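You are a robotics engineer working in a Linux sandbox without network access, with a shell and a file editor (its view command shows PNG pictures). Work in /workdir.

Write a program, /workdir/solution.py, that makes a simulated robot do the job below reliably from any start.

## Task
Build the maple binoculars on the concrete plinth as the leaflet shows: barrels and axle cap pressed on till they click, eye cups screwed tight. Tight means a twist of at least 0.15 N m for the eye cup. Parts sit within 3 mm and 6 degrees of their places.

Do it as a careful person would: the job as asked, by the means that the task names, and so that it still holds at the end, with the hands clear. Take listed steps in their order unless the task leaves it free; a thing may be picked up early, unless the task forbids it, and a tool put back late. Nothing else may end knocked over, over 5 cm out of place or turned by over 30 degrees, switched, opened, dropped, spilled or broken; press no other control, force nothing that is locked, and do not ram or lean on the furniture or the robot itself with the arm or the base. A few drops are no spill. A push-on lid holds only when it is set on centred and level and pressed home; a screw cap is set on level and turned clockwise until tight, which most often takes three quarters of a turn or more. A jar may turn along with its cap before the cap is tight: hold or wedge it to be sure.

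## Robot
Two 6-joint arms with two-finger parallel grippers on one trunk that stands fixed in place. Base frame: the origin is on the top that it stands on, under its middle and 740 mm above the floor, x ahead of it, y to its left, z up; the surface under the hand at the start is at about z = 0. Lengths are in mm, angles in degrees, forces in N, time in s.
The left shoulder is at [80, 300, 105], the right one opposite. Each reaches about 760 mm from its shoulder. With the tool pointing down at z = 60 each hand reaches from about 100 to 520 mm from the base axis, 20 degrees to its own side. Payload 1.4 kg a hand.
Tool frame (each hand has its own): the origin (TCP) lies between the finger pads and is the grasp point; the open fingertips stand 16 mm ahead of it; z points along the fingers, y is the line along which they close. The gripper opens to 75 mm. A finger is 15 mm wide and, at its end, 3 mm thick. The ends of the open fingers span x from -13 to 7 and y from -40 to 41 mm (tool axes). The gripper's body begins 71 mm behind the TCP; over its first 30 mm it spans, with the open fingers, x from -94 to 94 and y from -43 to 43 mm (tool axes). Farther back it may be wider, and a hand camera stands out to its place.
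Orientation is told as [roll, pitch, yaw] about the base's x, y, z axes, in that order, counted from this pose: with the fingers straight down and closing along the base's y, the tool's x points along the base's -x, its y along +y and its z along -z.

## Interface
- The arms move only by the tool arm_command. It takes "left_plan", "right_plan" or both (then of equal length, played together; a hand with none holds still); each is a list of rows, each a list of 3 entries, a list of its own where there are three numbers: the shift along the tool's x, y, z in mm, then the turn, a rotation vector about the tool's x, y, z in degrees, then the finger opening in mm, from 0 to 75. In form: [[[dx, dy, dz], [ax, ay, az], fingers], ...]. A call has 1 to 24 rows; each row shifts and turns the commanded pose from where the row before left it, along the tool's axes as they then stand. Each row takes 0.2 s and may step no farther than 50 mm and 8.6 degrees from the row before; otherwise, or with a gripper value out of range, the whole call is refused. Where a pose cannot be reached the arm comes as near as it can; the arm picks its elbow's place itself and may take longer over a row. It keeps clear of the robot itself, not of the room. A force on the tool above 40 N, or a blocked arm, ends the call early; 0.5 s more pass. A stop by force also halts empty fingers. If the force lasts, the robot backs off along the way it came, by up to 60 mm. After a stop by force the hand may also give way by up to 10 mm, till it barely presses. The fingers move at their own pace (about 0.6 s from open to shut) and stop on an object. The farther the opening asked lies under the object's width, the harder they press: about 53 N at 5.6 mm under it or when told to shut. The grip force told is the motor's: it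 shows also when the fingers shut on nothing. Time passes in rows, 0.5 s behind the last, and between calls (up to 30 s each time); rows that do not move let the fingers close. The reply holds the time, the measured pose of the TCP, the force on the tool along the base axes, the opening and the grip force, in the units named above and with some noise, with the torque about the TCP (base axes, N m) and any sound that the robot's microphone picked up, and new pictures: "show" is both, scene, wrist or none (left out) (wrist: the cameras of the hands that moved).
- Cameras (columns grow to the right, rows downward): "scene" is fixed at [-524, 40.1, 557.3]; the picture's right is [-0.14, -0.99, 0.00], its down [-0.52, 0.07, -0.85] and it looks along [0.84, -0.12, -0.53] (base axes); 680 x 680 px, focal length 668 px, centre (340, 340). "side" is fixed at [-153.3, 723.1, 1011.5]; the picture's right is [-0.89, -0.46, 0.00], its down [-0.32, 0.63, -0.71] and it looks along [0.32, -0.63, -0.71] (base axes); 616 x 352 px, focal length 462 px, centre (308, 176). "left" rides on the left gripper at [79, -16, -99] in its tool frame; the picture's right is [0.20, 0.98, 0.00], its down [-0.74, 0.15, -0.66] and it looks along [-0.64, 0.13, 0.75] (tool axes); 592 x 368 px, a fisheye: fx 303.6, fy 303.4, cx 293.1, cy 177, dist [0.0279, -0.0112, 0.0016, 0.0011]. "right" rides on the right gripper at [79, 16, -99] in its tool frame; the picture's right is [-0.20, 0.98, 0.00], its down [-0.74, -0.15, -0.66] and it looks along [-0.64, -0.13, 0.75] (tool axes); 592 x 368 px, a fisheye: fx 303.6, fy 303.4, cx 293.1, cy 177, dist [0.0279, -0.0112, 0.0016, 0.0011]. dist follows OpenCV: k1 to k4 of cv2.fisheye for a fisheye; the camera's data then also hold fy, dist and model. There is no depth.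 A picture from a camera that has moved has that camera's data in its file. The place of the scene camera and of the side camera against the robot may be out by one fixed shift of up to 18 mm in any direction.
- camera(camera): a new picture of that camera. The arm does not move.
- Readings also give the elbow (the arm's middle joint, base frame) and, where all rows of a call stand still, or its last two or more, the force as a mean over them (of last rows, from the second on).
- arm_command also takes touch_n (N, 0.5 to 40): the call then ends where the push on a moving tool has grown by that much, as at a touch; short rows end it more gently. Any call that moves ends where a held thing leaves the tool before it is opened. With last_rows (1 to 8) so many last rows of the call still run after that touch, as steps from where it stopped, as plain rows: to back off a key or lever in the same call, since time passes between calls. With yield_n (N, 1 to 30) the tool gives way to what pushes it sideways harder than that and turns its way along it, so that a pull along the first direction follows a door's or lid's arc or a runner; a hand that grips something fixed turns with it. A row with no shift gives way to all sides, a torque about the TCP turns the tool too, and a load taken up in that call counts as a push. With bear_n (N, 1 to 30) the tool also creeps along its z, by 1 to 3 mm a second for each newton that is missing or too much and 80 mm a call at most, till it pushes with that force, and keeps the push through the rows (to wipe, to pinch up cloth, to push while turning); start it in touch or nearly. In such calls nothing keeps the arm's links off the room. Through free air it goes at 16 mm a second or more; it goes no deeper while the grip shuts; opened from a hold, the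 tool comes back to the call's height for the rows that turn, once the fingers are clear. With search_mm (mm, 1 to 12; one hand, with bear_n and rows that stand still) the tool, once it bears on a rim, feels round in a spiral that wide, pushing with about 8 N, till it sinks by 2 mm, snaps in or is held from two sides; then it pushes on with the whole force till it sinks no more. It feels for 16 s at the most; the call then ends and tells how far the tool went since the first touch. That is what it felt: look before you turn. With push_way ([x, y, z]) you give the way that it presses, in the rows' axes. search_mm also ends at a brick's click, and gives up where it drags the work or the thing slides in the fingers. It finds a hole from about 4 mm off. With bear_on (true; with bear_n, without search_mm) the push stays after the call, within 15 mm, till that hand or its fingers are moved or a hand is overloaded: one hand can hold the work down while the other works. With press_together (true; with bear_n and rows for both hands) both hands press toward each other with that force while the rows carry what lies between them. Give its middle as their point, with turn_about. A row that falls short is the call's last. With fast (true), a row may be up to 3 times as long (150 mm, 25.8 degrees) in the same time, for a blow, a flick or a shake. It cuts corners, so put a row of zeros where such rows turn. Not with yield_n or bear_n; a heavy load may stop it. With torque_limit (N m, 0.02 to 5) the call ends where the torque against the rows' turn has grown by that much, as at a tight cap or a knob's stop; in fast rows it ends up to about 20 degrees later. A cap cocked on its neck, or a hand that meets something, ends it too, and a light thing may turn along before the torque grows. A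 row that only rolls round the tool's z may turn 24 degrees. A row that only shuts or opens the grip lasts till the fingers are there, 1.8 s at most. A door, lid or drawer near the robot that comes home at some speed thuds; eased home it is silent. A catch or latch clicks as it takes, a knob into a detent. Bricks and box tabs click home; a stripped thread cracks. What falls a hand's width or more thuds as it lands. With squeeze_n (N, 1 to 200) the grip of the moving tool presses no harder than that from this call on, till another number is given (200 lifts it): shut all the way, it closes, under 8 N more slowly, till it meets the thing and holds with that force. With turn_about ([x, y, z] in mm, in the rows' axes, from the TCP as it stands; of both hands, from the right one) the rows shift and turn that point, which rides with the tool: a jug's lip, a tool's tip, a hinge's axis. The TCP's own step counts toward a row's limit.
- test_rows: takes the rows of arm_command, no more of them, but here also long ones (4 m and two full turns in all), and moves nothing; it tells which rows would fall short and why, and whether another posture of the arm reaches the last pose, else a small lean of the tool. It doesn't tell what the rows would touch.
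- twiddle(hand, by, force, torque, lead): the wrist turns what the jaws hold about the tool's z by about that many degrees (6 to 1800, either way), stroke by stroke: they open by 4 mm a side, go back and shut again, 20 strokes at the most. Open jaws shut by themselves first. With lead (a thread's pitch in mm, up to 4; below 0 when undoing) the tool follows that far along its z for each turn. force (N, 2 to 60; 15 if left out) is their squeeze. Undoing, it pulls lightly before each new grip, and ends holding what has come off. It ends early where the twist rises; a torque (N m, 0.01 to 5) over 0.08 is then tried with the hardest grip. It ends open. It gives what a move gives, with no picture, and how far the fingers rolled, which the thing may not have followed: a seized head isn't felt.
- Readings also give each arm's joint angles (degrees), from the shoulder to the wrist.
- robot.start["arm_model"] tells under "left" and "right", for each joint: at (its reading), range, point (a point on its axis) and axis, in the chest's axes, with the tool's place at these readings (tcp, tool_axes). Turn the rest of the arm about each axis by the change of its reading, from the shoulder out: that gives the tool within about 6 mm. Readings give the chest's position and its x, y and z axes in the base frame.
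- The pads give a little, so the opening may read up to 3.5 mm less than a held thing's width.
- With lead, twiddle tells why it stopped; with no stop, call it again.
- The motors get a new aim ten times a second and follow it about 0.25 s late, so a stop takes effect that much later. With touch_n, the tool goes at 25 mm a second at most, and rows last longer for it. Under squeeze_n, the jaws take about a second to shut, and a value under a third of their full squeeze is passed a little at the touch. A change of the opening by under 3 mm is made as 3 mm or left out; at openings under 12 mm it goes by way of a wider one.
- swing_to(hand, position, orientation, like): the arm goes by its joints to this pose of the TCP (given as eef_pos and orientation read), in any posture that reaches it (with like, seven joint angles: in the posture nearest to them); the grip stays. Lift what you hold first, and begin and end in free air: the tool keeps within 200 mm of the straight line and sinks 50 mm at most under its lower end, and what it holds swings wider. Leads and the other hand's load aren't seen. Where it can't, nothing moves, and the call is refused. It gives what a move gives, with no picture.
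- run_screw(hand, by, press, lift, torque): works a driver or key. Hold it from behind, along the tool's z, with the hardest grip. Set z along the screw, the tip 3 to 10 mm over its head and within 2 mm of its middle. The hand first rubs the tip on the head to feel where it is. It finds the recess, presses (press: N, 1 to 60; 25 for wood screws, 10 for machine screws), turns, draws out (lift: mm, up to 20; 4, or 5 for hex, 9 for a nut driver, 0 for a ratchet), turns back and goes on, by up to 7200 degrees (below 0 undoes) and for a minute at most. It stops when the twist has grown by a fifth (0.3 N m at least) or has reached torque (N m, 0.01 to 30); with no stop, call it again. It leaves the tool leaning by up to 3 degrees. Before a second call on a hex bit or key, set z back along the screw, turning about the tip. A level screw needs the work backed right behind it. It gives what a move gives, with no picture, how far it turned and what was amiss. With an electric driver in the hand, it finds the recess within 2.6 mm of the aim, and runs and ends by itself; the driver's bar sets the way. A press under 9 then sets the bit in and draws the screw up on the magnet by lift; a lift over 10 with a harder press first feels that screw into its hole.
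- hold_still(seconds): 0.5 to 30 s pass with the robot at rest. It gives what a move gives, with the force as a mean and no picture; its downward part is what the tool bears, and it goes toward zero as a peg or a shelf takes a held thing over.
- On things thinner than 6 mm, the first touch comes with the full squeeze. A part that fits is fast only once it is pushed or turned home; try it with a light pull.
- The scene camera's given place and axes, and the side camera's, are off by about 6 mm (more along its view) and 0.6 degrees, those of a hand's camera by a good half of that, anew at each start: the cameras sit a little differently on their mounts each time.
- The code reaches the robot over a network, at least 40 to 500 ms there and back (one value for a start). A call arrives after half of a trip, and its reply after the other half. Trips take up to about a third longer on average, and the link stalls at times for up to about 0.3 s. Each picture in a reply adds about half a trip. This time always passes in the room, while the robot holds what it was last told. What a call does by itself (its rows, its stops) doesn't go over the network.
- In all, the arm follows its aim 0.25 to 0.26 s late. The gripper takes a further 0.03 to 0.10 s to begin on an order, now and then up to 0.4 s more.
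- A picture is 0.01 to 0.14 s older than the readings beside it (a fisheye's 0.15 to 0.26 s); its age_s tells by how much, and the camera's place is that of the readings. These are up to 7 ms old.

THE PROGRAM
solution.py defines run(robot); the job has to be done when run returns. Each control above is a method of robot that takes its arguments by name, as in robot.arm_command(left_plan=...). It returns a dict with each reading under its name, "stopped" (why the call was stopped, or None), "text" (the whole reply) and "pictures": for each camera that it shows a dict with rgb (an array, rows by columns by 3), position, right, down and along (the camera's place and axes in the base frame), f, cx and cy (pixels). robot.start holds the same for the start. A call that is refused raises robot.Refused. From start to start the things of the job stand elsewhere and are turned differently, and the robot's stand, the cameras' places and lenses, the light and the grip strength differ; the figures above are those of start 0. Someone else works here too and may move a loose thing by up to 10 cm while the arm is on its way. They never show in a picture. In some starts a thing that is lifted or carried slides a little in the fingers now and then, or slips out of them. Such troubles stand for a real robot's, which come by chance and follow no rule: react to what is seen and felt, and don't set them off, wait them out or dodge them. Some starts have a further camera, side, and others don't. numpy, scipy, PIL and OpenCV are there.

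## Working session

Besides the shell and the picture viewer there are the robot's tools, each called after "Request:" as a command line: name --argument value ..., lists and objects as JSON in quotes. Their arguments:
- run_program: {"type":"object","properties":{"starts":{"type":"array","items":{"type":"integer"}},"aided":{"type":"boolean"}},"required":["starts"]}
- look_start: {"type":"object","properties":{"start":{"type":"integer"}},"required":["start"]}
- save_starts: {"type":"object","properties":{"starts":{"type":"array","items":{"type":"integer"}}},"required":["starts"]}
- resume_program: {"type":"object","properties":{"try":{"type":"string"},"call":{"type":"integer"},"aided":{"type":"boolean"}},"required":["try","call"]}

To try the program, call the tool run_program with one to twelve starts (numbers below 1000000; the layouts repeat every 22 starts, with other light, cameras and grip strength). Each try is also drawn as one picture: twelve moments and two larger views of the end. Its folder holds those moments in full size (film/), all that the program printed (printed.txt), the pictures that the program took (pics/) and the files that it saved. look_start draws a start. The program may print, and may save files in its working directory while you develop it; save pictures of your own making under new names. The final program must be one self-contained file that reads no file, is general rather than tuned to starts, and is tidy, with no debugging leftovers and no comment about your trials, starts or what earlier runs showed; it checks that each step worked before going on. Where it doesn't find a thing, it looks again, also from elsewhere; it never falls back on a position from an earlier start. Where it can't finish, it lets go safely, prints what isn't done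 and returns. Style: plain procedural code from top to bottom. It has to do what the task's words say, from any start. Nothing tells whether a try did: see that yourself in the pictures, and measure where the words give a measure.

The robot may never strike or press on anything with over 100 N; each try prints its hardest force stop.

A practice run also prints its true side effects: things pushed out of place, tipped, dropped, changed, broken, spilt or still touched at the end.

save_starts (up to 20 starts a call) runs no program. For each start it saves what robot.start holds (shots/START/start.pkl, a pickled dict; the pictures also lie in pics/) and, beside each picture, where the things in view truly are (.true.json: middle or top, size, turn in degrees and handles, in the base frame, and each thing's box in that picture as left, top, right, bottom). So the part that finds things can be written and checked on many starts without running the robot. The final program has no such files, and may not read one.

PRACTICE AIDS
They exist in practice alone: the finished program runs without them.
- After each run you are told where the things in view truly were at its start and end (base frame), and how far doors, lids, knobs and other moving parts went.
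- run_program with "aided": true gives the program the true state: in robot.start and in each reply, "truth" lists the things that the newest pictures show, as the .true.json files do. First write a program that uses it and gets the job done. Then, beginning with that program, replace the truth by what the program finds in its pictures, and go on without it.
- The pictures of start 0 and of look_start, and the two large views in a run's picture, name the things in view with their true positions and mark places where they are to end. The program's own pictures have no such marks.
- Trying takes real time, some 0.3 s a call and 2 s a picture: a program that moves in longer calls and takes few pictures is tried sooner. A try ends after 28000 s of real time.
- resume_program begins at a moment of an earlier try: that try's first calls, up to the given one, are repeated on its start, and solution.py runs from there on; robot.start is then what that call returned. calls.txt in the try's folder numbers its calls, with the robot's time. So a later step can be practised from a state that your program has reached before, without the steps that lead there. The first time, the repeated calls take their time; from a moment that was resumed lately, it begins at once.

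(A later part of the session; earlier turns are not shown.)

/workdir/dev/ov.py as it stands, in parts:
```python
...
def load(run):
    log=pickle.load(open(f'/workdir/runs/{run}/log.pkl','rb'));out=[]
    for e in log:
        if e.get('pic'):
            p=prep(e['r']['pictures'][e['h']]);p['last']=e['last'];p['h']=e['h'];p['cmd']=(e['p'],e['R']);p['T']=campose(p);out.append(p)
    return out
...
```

```bash
cd /workdir; cat dev/ov.py dev/ba.py dev/ba2.py dev/em.py dev/em2.py dev/em3.py dev/gr3.py dev/sheet.py tl.py
```

```text
from fit0 import *
from sheet import *
def load(run):
    log=pickle.load(open(f'/workdir/runs/{run}/log.pkl','rb'));out=[]
    for e in log:
        if e.get('pic'):
            p=prep(e['r']['pictures'][e['h']]);p['last']=e['last'];p['h']=e['h'];p['cmd']=(e['p'],e['R']);p['T']=campose(p);out.append(p)
    return out
def world(s): return [(t['name'],[t['centre'][0],t['centre'][1],t['yaw']]+([101,24] if t['tilt'] else [])) for t in things(s)]
def draw(pic,T,W,M,sc=2):
    im=cv2.resize(bright(pic['rgb'][...,::-1]),None,fx=sc,fy=sc,interpolation=cv2.INTER_CUBIC)
    for n,x in W:
        A=inv(T)@partpose(n,x);eye=inv(A)[:3,3];P,_=edges(M[n],eye);P=P[visible(M[n],P,eye)]
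        for u in proj(pic,app(A,P)):
            u=(u+.5)*sc-.5
            if 0<=u[0]<im.shape[1]-1 and 0<=u[1]<im.shape[0]-1: im[int(u[1]+.5),int(u[0]+.5)]=(0,255,255)
    return im[::-1,::-1]
if __name__=='__main__':
    pics=load('006_start0');W=world(0);M=models(G)
    sheet([draw(p,p['T'],W,M,1.5) for p in (pics[6],pics[7],pics[12],pics[14])],2,'/workdir/v/a.png')
from ov import *
from scipy.optimize import least_squares
import scipy.sparse as sp
def gmask(pics):
    S=np.array([p['rgb'] for p in pics]).astype(float)
    green=((S[...,1]-S[...,0])/(S.sum(-1)+20)>.035)|(S.mean(-1)>110)
    m=(green.mean(0)<.08).astype(np.uint8);m[:100]=0
    m=cv2.morphologyEx(m,cv2.MORPH_CLOSE,np.ones((3,3)))
    n,l,st,_=cv2.connectedComponentsWithStats(m);m=(l==1+st[1:,4].argmax()).astype(np.uint8)
    return cv2.dilate(m,np.ones((9,9)))>0
def delta(x): return pose(rv(x[3:6]),x[:3])
def collect(pic,T,W,M,mask,occl=True):
    out=[]
    for j,(n,x) in enumerate(W):
        A=inv(T)@partpose(n,x);eye=inv(A)[:3,3]
        if A[2,3]<20 or np.linalg.norm(eye)>700: continue
        P,Tn=edges(M[n],eye);ok=visible(M[n],P,eye);P=np.nan_to_num(P)
        uv=proj(pic,app(A,P));t=proj(pic,app(A,P+.2*Tn))-uv;tl=np.linalg.norm(t,axis=1);t/=tl[:,None]+1e-9
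        ok&=(uv[:,0]>6)&(uv[:,0]<585)&(uv[:,1]>4)&(uv[:,1]<362)
        iu=np.clip(uv,0,[591,367]).astype(int);ok&=~mask[iu[:,1],iu[:,0]]
        if ok.sum()>8: out.append((j,np.nonzero(ok)[0],P[ok],uv[ok],np.c_[t[ok,1],-t[ok,0]]))
    return out
def coarse(pic,W,M,mask):
    L=cv2.GaussianBlur(pic['L'],(0,0),1.2);gx=cv2.Sobel(L,-1,1,0)/8;gy=cv2.Sobel(L,-1,0,1)/8
    J=np.stack([(gx*gx).sum(-1),(gx*gy).sum(-1),(gy*gy).sum(-1)],-1);J[mask]=0
    c=collect(pic,pic['T'],W,M,mask)
    if not c: return pic['T']
    Pc=np.vstack([app(inv(pic['T'])@partpose(*W[j]),P) for j,_,P,_,_ in c]);N=np.vstack([e[4] for e in c]);w=np.concatenate([np.full(len(e[2]),min(1,250/np.linalg.norm((inv(pic['T'])@partpose(*W[e[0]]))[:3,3]))**2) for e in c])
    k=np.random.default_rng(0).permutation(len(Pc))[:500];Pc=Pc[k];N=N[k];w=w[k];NN=np.c_[N[:,0]**2,2*N[:,0]*N[:,1],N[:,1]**2]
    def score(x):
        uv=np.clip(proj(pic,app(delta(x),Pc))+.5,0,[591,367]).astype(int);return (w*np.minimum(np.sqrt(np.abs((J[uv[:,1],uv[:,0]]*NN).sum(1))),.4)).sum()
    rng=np.random.default_rng(1);X=rng.normal(size=(3000,6))*[4,4,4,2.5,2.5,2];X[:,0]-=X[:,4]*1.5;X[:,1]+=X[:,3]*1.5
    for it,sg in enumerate((.4,.25,.15,.08)):
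        s=np.array([score(x) for x in X]);B=X[np.argsort(-s)[:20]]
        X=np.vstack([B,np.repeat(B,40,0)+rng.normal(size=(800,6))*np.array([4,4,4,1.5,1.5,1.5])*sg])
    return pic['T']@inv(delta(B[0]))
def measure(pic,T,W,M,mask,R):
    out=[]
    for j,idx,P,uv,N in collect(pic,T,W,M,mask):
        s,g=profile(pic,uv,N,R);d,st=peaks(s,g,R*.6);ok=st>.15
        out.append((j,idx[ok],P[ok],uv[ok]+N[ok]*d[ok,None],N[ok],np.minimum(st[ok],.8)/.8))
    return out
def refine(pic,T,W,M,mask,Rs=(5,3,2,2)):
    for R in Rs:
        ms=measure(pic,T,W,M,mask,R)
        Pw=np.vstack([app(partpose(*W[m[0]]),m[2]) for m in ms]);U,N,w=(np.concatenate([m[i] for m in ms]) for i in(3,4,5))
        f=lambda x:((proj(pic,app(inv(T@delta(x)),Pw))-U)*N).sum(1)*np.sqrt(w)
        T=T@delta(least_squares(f,np.zeros(6),loss='cauchy',f_scale=R/4).x)
    r=f(np.zeros(6));return T,np.median(np.abs(r)),len(r)
def fixprism(W,flip):
    return [(n,[x[0],x[1],x[2]+180]) if n=='prism housing' and tuple(x[:2]) in flip else (n,x) for n,x in W]
if __name__=='__main__':
    data=[]
    for run,s,flip,sl in(('006_start0',0,[(718,-339)],slice(2,None)),('006_start4',4,[(262,-299)],slice(0,None))):
        pics=load(run)[sl];W=fixprism(world(s),flip);M=models(G);mask=gmask(pics)
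        for p in pics:
            T=coarse(p,W,M,mask);p['Tt'],e,n=refine(p,T,W,M,mask);D=inv(p['T'])@p['Tt'];print(D[:3,3],torv(D[:3,:3]),'%.2f'%e,n)
        data.append((pics,W,mask))
    pickle.dump(data,open('/workdir/dev/ba0.pkl','wb'))
from ba import *
import fit0,json
OWN={'concrete plinth':('pl_','S','rec_'),'lens hood':('ho_',),'objective lens':('le_',),'maple barrel':('ba_',),'axle bridge':('br_','dw_','ax_'),'prism housing':('pr_','pin_'),'eyepiece yoke':('yo_',),'focus ring':('fo_',),'dioptre ring':('di_',),'long eyepiece':('lo_',),'short eyepiece':('sh_',),'eye cup':('cu_',),'cap':('ca_',)}
def adjust(data,g,Rs=(3,3,2,2,1.5,1.5),fixg=()):
    keys=[k for k in g if k not in fixg];g0=dict(g)
    W0=[[list(x) for n,x in W] for _,W,_ in data]
    for R in Rs:
        M=models(g);Mk={k:models({**g,k:g[k]+.05}) for k in keys}
        idx={k:i for i,k in enumerate(keys)};n=len(keys);pi={};ci={}
        for a,(pics,W,mask) in enumerate(data):
            for j,(nm,x) in enumerate(W): pi[a,j]=n;n+=len(x)
            for i in range(len(pics)): ci[a,i]=n;n+=6
        H=np.zeros((n,n));b=np.zeros(n);res=[]
        for a,(pics,W,mask) in enumerate(data):
            for i,p in enumerate(pics):
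                Ti=inv(p['Tt'])
                for j,ix,P,U,N,w in measure(p,p['Tt'],W,M,mask,R):
                    if len(ix)<5: continue
                    nm,x=W[j];A=Ti@partpose(nm,x);eye=inv(A)[:3,3]
                    f=lambda A,P:((proj(p,app(A,P))-U)*N).sum(1)
                    r=f(A,P);cols=[];J=[]
                    for k in keys:
                        if k.startswith(OWN[nm]):
                            Pk=edges(Mk[k][nm],eye)[0]
                            J.append(np.clip(np.nan_to_num((f(A,Pk[ix])-r)/.05),-6,6));cols.append(idx[k])
                    for k in range(len(x)):
                        y=list(x);y[k]+=.01
                        if k==2 and nm not in('concrete plinth','maple barrel','axle bridge','prism housing','eyepiece yoke'): continue
                        J.append((f(Ti@partpose(nm,y),P)-r)/.01);cols.append(pi[a,j]+k)
                    for k in range(6): J.append((f(inv(delta(np.eye(6)[k]*.01))@A,P)-r)/.01);cols.append(ci[a,i]+k)
                    J=np.array(J).T;w=w/(1+(r/(R/4))**2)*min(1,200/np.linalg.norm(eye))
                    H[np.ix_(cols,cols)]+=J.T@(J*w[:,None]);b[cols]-=J.T@(r*w);res.append(r)
        for k in keys: H[idx[k],idx[k]]+=.5;b[idx[k]]-=.5*(g[k]-g0[k])
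        for (a,j),o in pi.items():
            x=data[a][1][j][1]
            for k in range(len(x)):
                wt=(10 if k<3 else 1) if x[2]!=999 else .01
                H[o+k,o+k]+=wt;b[o+k]-=wt*(x[k]-W0[a][j][k])
        d=np.linalg.solve(H+1e-3*np.eye(n),b)
        for k in keys: g[k]+=d[idx[k]]
        for (a,j),o in pi.items():
            x=data[a][1][j][1]
            for k in range(len(x)): x[k]+=d[o+k] if x[k]!=999 else 0
        for (a,i),o in ci.items(): data[a][0][i]['Tt']=data[a][0][i]['Tt']@delta(d[o:o+6])
        print(R,np.median(np.abs(np.concatenate(res))),flush=True)
    return g
def hit(p,uv,z):
    d=p['Tt'][:3,:3]@unproj(p,uv);c=p['Tt'][:3,3];return c+d*(z-c[2])/d[2]
if __name__=='__main__':
    data=pickle.load(open('ba0.pkl','rb'))
    p=data[0][0][4]
    c=hit(p,(591-486/1.5,367-236/1.5),7);e=hit(p,(591-737/1.5,367-363/1.5),9);print(c,e)
    data[0][1].append(('cap',[c[0],c[1],999]));data[0][1].append(('eye cup',[e[0],e[1],999]))
    g=adjust(data,dict(G));print({k:round(float(v),1) for k,v in g.items()})
    pickle.dump((data,g),open('ba1.pkl','wb'))
from ba import *
np.set_printoptions(precision=2)
def fkT(h,q): p,R=fk(h,q);return pose(R,p)
def axes(h,q):
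    p2,p3,p4,p5,p,R=fk(h,q,True);y=Rz(q[0])[:,1];x5=(Rz(q[0])@Ry(q[1]+q[2]+q[3]))[:,0]
    return np.array([BASE[h],p2,p3,p4,p5,p5]),np.array([[0,0,1],y,y,y,x5,R[:,2]])
def grav(h,q):
    p2,p3,p4,p5,p,R=fk(h,q,True);P,A=axes(h,q)
    ms=[(1.2,(p2+p3)/2,1),(1.,(p3+p4)/2,2),(.4,(p4+p5)/2,3),(.4,p5,4),(.6,p5+R@[8,0,70],5)]
    return np.array([sum(np.cross(c-P[j],[0,0,-9.81*m])@A[j] for m,c,k in ms if k>=j) for j in range(6)])/1000
if __name__=='__main__':
  data,g=pickle.load(open('ba1.pkl','rb'))
  for pics,W,_ in data:
    h='right';Q=[];C=[]
    for p in pics:
        l=p['last'];T=pose(rpy(l[h+'_orientation']),l[h+'_eef_pos']);Q.append(jq(h,l[h+'_joint angles']));C.append(inv(T)@p['T'])
    C0=C[0];print('cam in tool',C0[:3,3],np.std([c[:3,3] for c in C],0))
    def res(x):
        o=[]
        for p,q in zip(pics,Q):
            T=fkT(h,q+x[:6]+x[12:18]*grav(h,q))@C0@delta(x[6:12]);D=inv(T)@p['Tt'];o.append(np.r_[D[:3,3],torv(D[:3,:3])*3])
        return np.r_[np.ravel(o),x[:6]*.05,x[6:9]*.2,x[9:12]*1.5,x[12:]*.2]
    x=least_squares(res,np.zeros(18)).x;print(x.reshape(3,6));print(res(x)[:-18].reshape(-1,6)/[1,1,1,3,3,3])
from em import *
def mount(start,h):
    m=start['arm_model'][h];u,_,v=np.linalg.svd(np.array(m['tool_axes']).T)
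    return inv(pose(u@v,np.array(m['tcp'])+[0,0,105.1]))@campose(start['pictures'][h])
if __name__=='__main__':
  for s in range(4):
    d=pickle.load(open(f'../shots/{s}/start.pkl','rb'))
    for h in BASE: C=mount(d,h);print(h,C[:3,3],torv(C[:3,:3]),end=' ')
    print()
  data,g=pickle.load(open('ba1.pkl','rb'))
  for s,(pics,W,_) in zip((0,4),data):
    h='right';C0=mount(pickle.load(open(f'../shots/{s}/start.pkl','rb')),h);Q=[]
    for p in pics: T=p['T']@inv(C0);Q.append(ik(h,T[:3,3],T[:3,:3]))
    def res(x):
        o=[]
        for p,q in zip(pics,Q):
            T=pose(p=x[18:21])@fkT(h,q+x[:6]+x[12:18]*grav(h,q))@C0@delta(x[6:12]);D=inv(T)@p['Tt'];o.append(np.r_[D[:3,3],torv(D[:3,:3])*3])
        return np.r_[np.ravel(o),x[:6]*.1,x[6:9]*.2,x[9:12]*1.5,x[12:18]*.5,x[18:]*.03]
    x=least_squares(res,np.zeros(21)).x;print(x[:18].reshape(3,6),x[18:]);print(np.c_[res(x)[:-21].reshape(-1,6)/[1,1,1,3,3,3],np.round(Q)])
from em2 import *
data,g=pickle.load(open('ba4.pkl','rb'))
for s,(pics,W,_) in zip((9,18),data):
    h='right';C0=mount(pickle.load(open(f'../shots/{s}/start.pkl','rb')),h);Q=[];S=[]
    for p in pics:
        T=p['T']@inv(C0);q=ik(h,T[:3,3],T[:3,:3]);Q.append(q);S.append(np.clip((ik(h,*p['cmd'])-q-[0,0,-.3,0,0,0])/[.4,1,.8,1,1,.8],-1,1))
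    Q=np.array(Q);Gv=np.array([grav(h,q) for q in Q]);n=np.array([p['e'][1] for p in pics]);w=np.clip(n/800,.2,1)
    blocks=dict(off=(6,.1),cam=(6,np.array([.2]*3+[1.5]*3)),base=(3,.03),tilt=(2,.2),grav=(6,.3),play=(6,.5),gain=(6,.1),ecc=(12,.3),link=(9,.2))
    def fit(use,show=False):
        def un(x):
            d={k:np.zeros(v[0]) for k,v in blocks.items()};i=0
            for k in use: d[k]=x[i:i+blocks[k][0]];i+=blocks[k][0]
            return d
        def res(x):
            d=un(x);o=[]
            for p,q,gv,sg in zip(pics,Q,Gv,S):
                qq=q+d['off']+d['grav']*gv+d['play']*sg+d['gain']*(q-Q.mean(0))/100+d['ecc'][:6]*np.sin(np.radians(q))+d['ecc'][6:]*np.cos(np.radians(q))
                T=fkT(h,qq);l=d['link']
                T[:3,3]+=Rz(qq[0])@(l[:3]+Ry(qq[1])@[l[3],0,l[4]]+Ry(qq[1]+qq[2])@[l[5],0,l[6]]+Ry(qq[1:4].sum())@[l[7],0,l[8]])
                T=pose(rv(np.r_[d['tilt'],0]),d['base'])@T@C0@delta(d['cam']);D=inv(T)@p['Tt'];o.append(np.r_[D[:3,3],torv(D[:3,:3])*3])
            return np.concatenate([np.ravel(np.array(o)*w[:,None])]+[d[k]*blocks[k][1] for k in use])
        x=least_squares(res,np.zeros(sum(blocks[k][0] for k in use)),loss='soft_l1').x;r=res(x)[:6*len(pics)].reshape(-1,6)/[1,1,1,3,3,3]
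        print(s,use[3:],'mad',np.median(np.abs(r),0)*1.48)
        if show:
            for k in use: print('    ',k,un(x)[k])
        return r
    b=['off','cam','base'];fit(b)
    for k in('tilt','grav','play','gain','ecc','link'): fit(b+[k])
    fit(b+['tilt','grav','play'],True);r=fit(b+['tilt','grav','play','gain'],True)
from gr2 import *
from ba import delta
from scipy.optimize import least_squares
np.set_printoptions(precision=2)
# vertices (x, outward, z): 0 tip inner front,1 tip outer front,2 kink,3 upper outer,4 tip inner back,5 back edge end
V=np.array([[5,0,16],[5,3,16],[7,5.5,-5],[12,22,-48],[-6,0,16],[-45,2,-33.]])
ED=[(1,2,(1,-1)),(2,3,(1,-1)),(4,5,(1,-1)),(0,4,(0,)),(0,1,(1,-1))]
def pts(V,w,h):
    P=[];T=[]
    for a,b,sg in ED:
        t={(0,1):np.array([.4,.6]),(0,4):np.linspace(.2,.8,4),(4,5):np.linspace(.15,.9,10)}.get((a,b),np.linspace(.12,.88,8))[:,None]
        for s in sg:
            s=s or -SG[h];L=V[a]*(1-t)+V[b]*t+[0,w/2,0]
            if (a,b)==(4,5) and w<(25 if s==-SG[h] else 35): continue
            if (a,b)==(0,4) and w<15: continue
            P.append(L*[1,s,1]);T.append(np.tile((V[b]-V[a])*[1,s,1]/np.linalg.norm(V[b]-V[a]),(len(t),1)))
    return np.vstack(P),np.vstack(T)
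def look(p,C,V,R):
    P,T=pts(V,p['w'],p['h']);uv=proj(p,app(inv(C),P));t=proj(p,app(inv(C),P+.2*T))-uv;t/=np.linalg.norm(t,axis=1)[:,None];N=np.c_[t[:,1],-t[:,0]]
    s,g=profile(p,uv,N,R);d,st=peaks(s,g,R);return uv+N*d[:,None],N,np.minimum(st,.8)*(st>.2)
sets=[]
for s in (0,3,4,9):
    pics,C=load7(s)
    for p in pics: p['h']='right'
    sets.append([pics,C,np.zeros(6)])
for s in range(22):
    d=pickle.load(open(f'../shots/{s}/start.pkl','rb'))
    for h in BASE:
        p=prep(d['pictures'][h]);p['w']=75;p['h']=h
        if h=='right' and s not in(0,3,4,9) or h=='left' and s in(7,8,9,10,16,18): sets.append([[p],mount(d,h),np.zeros(6)])
V0=V.copy()
for R in(14,10,7,5,3,2,2):
    obs=[[look(p,C@delta(x),V,R) for p in pics] for pics,C,x in sets]
    def res(i,V,x): return np.concatenate([((proj(p,app(inv(sets[i][1]@delta(x)),pts(V,p['w'],p['h'])[0]))-U)*N).sum(1)*np.sqrt(w) for p,(U,N,w) in zip(sets[i][0],obs[i])])
    n=18+6*len(sets);H=np.zeros((n,n));b=np.zeros(n);rs=[]
    for i,(pics,C,x) in enumerate(sets):
        r=res(i,V,x);J=np.array([(res(i,V+.01*np.eye(18)[k].reshape(6,3),x)-r)/.01 for k in range(18)]+[(res(i,V,x+.01*np.eye(6)[k])-r)/.01 for k in range(6)]).T
        w=1/(1+(r/(R/3))**2);c=np.r_[0:18,18+6*i:24+6*i];H[np.ix_(c,c)]+=J.T@(J*w[:,None]);b[c]-=J.T@(r*w);rs.append(r)
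        pw=np.array([.1]*3+[4]*3);H[c[18:],c[18:]]+=pw;b[c[18:]]-=pw*x
    pw=np.full((6,3),.05);pw[[0,1,4],2]=30;pw[[3,5],2]=30;pw=pw.ravel();H[range(18),range(18)]+=pw;b[:18]-=pw*(V-V0).ravel()
    d=np.linalg.solve(H,b)
    if R<12: V=V+d[:18].reshape(6,3)
    for i in range(len(sets)): sets[i][2]=sets[i][2]+d[18+6*i:24+6*i]
    print(R,np.median(np.abs(np.concatenate(rs))))
print(V)
X=np.array([np.r_[(C@delta(x))[:3,3]*[1,SG[p[0]['h']],1],x] for p,C,x in sets]);print(X[:4],X.mean(0),X.std(0),sep='\n')
ims=[]
for i,k in((2,7),(2,3),(0,6),(3,1),(len(sets)-5,0),(12,0)):
    pics,C,x=sets[i];p=pics[k];s=2;im=cv2.resize(bright(p['rgb'][110:330,130:470,::-1],.5),None,fx=s,fy=s,interpolation=cv2.INTER_CUBIC)
    for u in (proj(p,app(inv(C@delta(x)),pts(V,p['w'],p['h'])[0]))-[130,110]+.5)*s: cv2.circle(im,tuple(u.astype(int)),1,(0,255,255),-1)
    ims.append(im)
sheet(ims,3,'../v/a.png')
import cv2,glob,numpy as np,sys
def sheet(ims,cols,out):
    ims=list(ims);h=max(i.shape[0] for i in ims);w=max(i.shape[1] for i in ims)
    ims=[np.pad(i,((0,h-i.shape[0]),(0,w-i.shape[1]),(0,0))) for i in ims]
    while len(ims)%cols: ims.append(ims[0]*0)
    cv2.imwrite(out,np.vstack([np.hstack(ims[i:i+cols]) for i in range(0,len(ims),cols)]))
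def bright(im,g=0.7): return (255*(im/255.)**g).astype(np.uint8)
if __name__=='__main__':
    f=sorted(x for x in glob.glob(sys.argv[1]+'/pics/*.png') if '000_' not in x)
    a,b=int(sys.argv[2]),int(sys.argv[3]);sc=float(sys.argv[4]) if len(sys.argv)>4 else 1
    ims=[]
    for i,x in list(enumerate(f))[a:b]:
        im=cv2.imread(x)
        if 'left' in x or 'right' in x: im=im[::-1,::-1]
        im=cv2.resize(bright(im),None,fx=sc,fy=sc,interpolation=cv2.INTER_CUBIC);cv2.putText(im,f'{i} '+x.split('/')[-1][:5],(3,14),0,.5,(0,255,255));ims.append(im)
    sheet(ims,max(1,int(1900/(592*sc))),'/workdir/v/a.png');print(len(f))
import json,glob,sys
for s in range(22):
    th={}
    for f in sorted(glob.glob(f'shots/{s}/pics/*.true.json')):
        for t in json.load(open(f))['things']:
            th[(t['name'],tuple(t.get('centre',t.get('top',[]))))]=t
    print('start',s,len(th),[f.split('_')[-1].split('.')[0] for f in sorted(glob.glob(f'shots/{s}/pics/*.true.json'))])
    if str(s) in sys.argv[1:]:
        for k in sorted(th):
            t=th[k];print('   ',t['name'],t['centre'],t['size'],t['yaw'],t['tilt'],{a:b for a,b in t.items() if a not in('name','centre','size','yaw','tilt','box','foot_top_z')})
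```

View /workdir/start0/pics/000_scene.png

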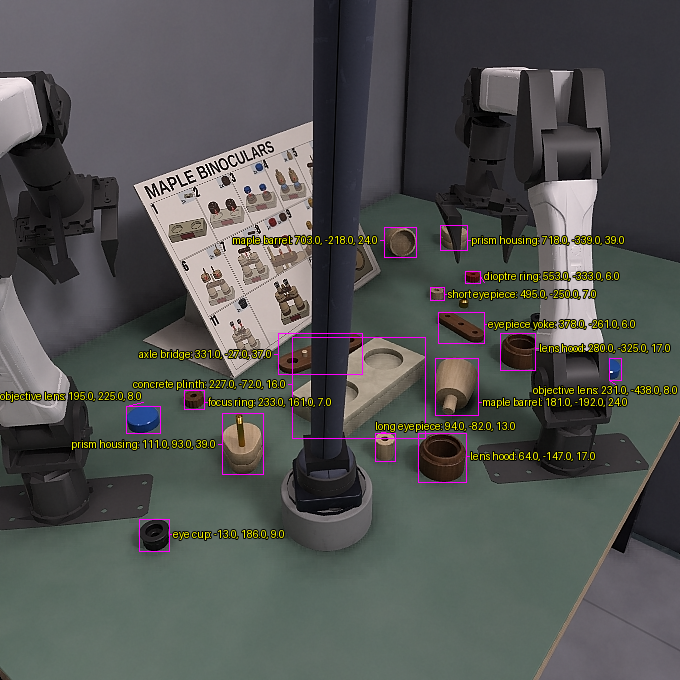

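View /workdir/v/map.png

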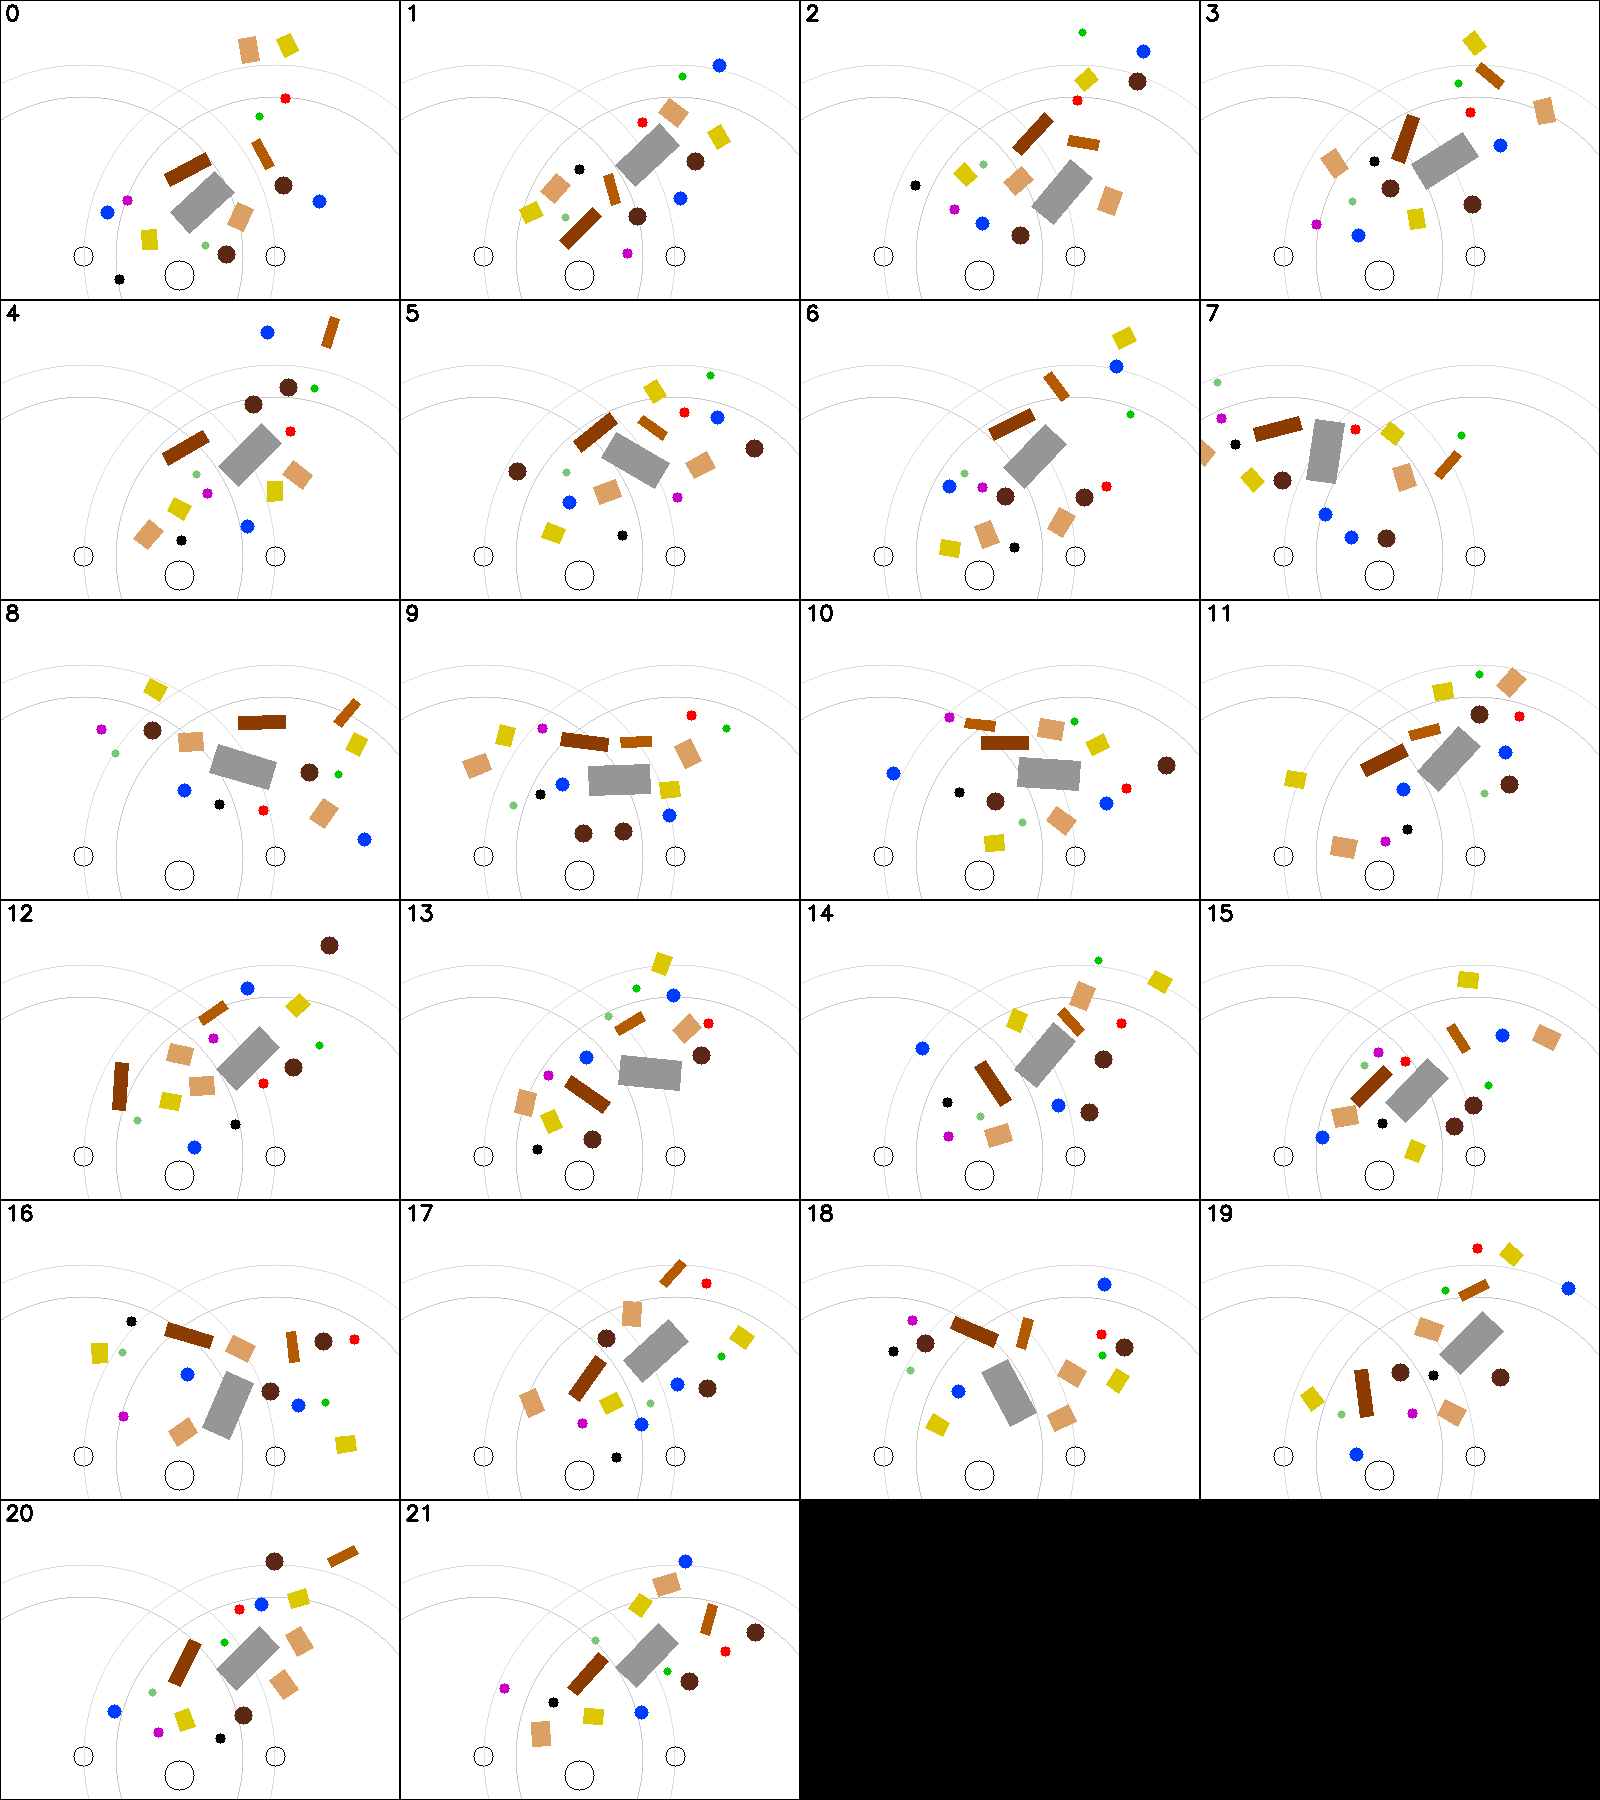

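```bash
cd /workdir; python3 dev/sheet.py runs/008_start9 0 12; cp v/a.png v/b.png; python3 dev/sheet.py runs/006_start0 0 12; cat dev/ba4.py; python3 -c "
import pickle
d,g=pickle.load(open('dev/ba4.pkl','rb'));print({k:round(float(v),2) for k,v in g.items()})"; nproc; free -g; which gcc g++ cc; python3 -c "import numba" 
```

```text
52
18
from ba2 import *
from em2 import *
def autoflip(pics,W,M,mask):
    for n,x in W:
        if n=='prism housing':
            sc=[sum(m[5].sum() for p in pics for m in measure(p,p['Tt'],[(n,[x[0],x[1],x[2]+f])],M,mask,1.5)) for f in(0,180)]
            if sc[1]>sc[0]: x[2]+=180
if __name__=='__main__':
    _,g=pickle.load(open('ba1.pkl','rb'));M=models(g);data=[]
    for s in (9,18):
        pics=load(f'008_start{s}');W=world(s);mask=gmask(pics)
        for p in pics: p['Tt'],e,n=refine(p,coarse(p,W,M,mask),W,M,mask);p['e']=(e,n)
        autoflip(pics,W,M,mask);data.append((pics,W,mask))
    g=adjust(data,g,(3,2,2,1.5,1.5));print({k:round(float(v),1) for k,v in g.items()})
    for pics,W,_ in data:
        for p in pics: del p['L']
    pickle.dump((data,g),open('ba4.pkl','wb'))
{'pl_x': 95.24, 'pl_y': 45.29, 'pl_c': 5.23, 'pl_h': 31.09, 'S': 51.99, 'rec_r': 28.37, 'rec_z': 21.9, 'ho_r': 27.7, 'ho_z': 24.35, 'ho_r2': 23.12, 'ho_h': 31.79, 'ho_r3': 20.99, 'ho_z2': 24.66, 'ho_r4': 17.56, 'le_r': 20.34, 'le_h': 12.86, 'ba_r': 27.5, 'ba_z1': 18.23, 'ba_r1': 28.4, 'ba_z2': 52.51, 'ba_r2': 21.36, 'ba_r3': 7.81, 'ba_h': 74.63, 'ba_r4': 24.13, 'ba_z4': 15.76, 'br_r': 20.89, 'br_x': 51.93, 'br_h': 8.51, 'br_s': 52.08, 'br_hr': 8.02, 'dw_x': 30.08, 'dw_r': 3.93, 'dw_h': 17.11, 'ax_r': 3.29, 'ax_h': 72.03, 'pr_r': 23.84, 'pr_x': 19.62, 'pr_r2': 16.59, 'pr_h': 31.18, 'pin_x': 19.95, 'pin_r': 3.18, 'pin_h': 77.21, 'yo_r': 14.9, 'yo_x': 31.77, 'yo_h':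 9.64, 'yo_s': 31.98, 'yo_hr': 3.95, 'fo_r': 12.85, 'fo_h': 11.82, 'fo_hr': 3.77, 'di_r': 12.85, 'di_h': 10.93, 'di_hr': 3.74, 'lo_r': 12.02, 'lo_h': 25.34, 'lo_hr': 3.53, 'sh_r': 11.97, 'sh_h': 13.19, 'sh_hr': 3.97, 'cu_r': 12.67, 'cu_z': 15.93, 'cu_r2': 15.21, 'cu_h': 16.34, 'cu_r3': 8.03, 'cu_z3': 11.06, 'cu_r4': 6.35, 'ca_r': 7.5, 'ca_z': 9.75, 'ca_r2': 4.71, 'ca_h': 13.89}
2
               total        used        free      shared  buff/cache   available
Mem:               3           0           3           0           0           3
Swap:              0           0           0which: no gcc in (/usr/local/sbin:/usr/local/bin:/usr/sbin:/usr/bin:/sbin:/bin)
which: no g++ in (/usr/local/sbin:/usr/local/bin:/usr/sbin:/usr/bin:/sbin:/bin)
which: no cc in (/usr/local/sbin:/usr/local/bin:/usr/sbin:/usr/bin:/sbin:/bin)
Traceback (most recent call last):
  File "<string>", line 1, in <module>
    import numba
ModuleNotFoundError: No module named 'numba'
```

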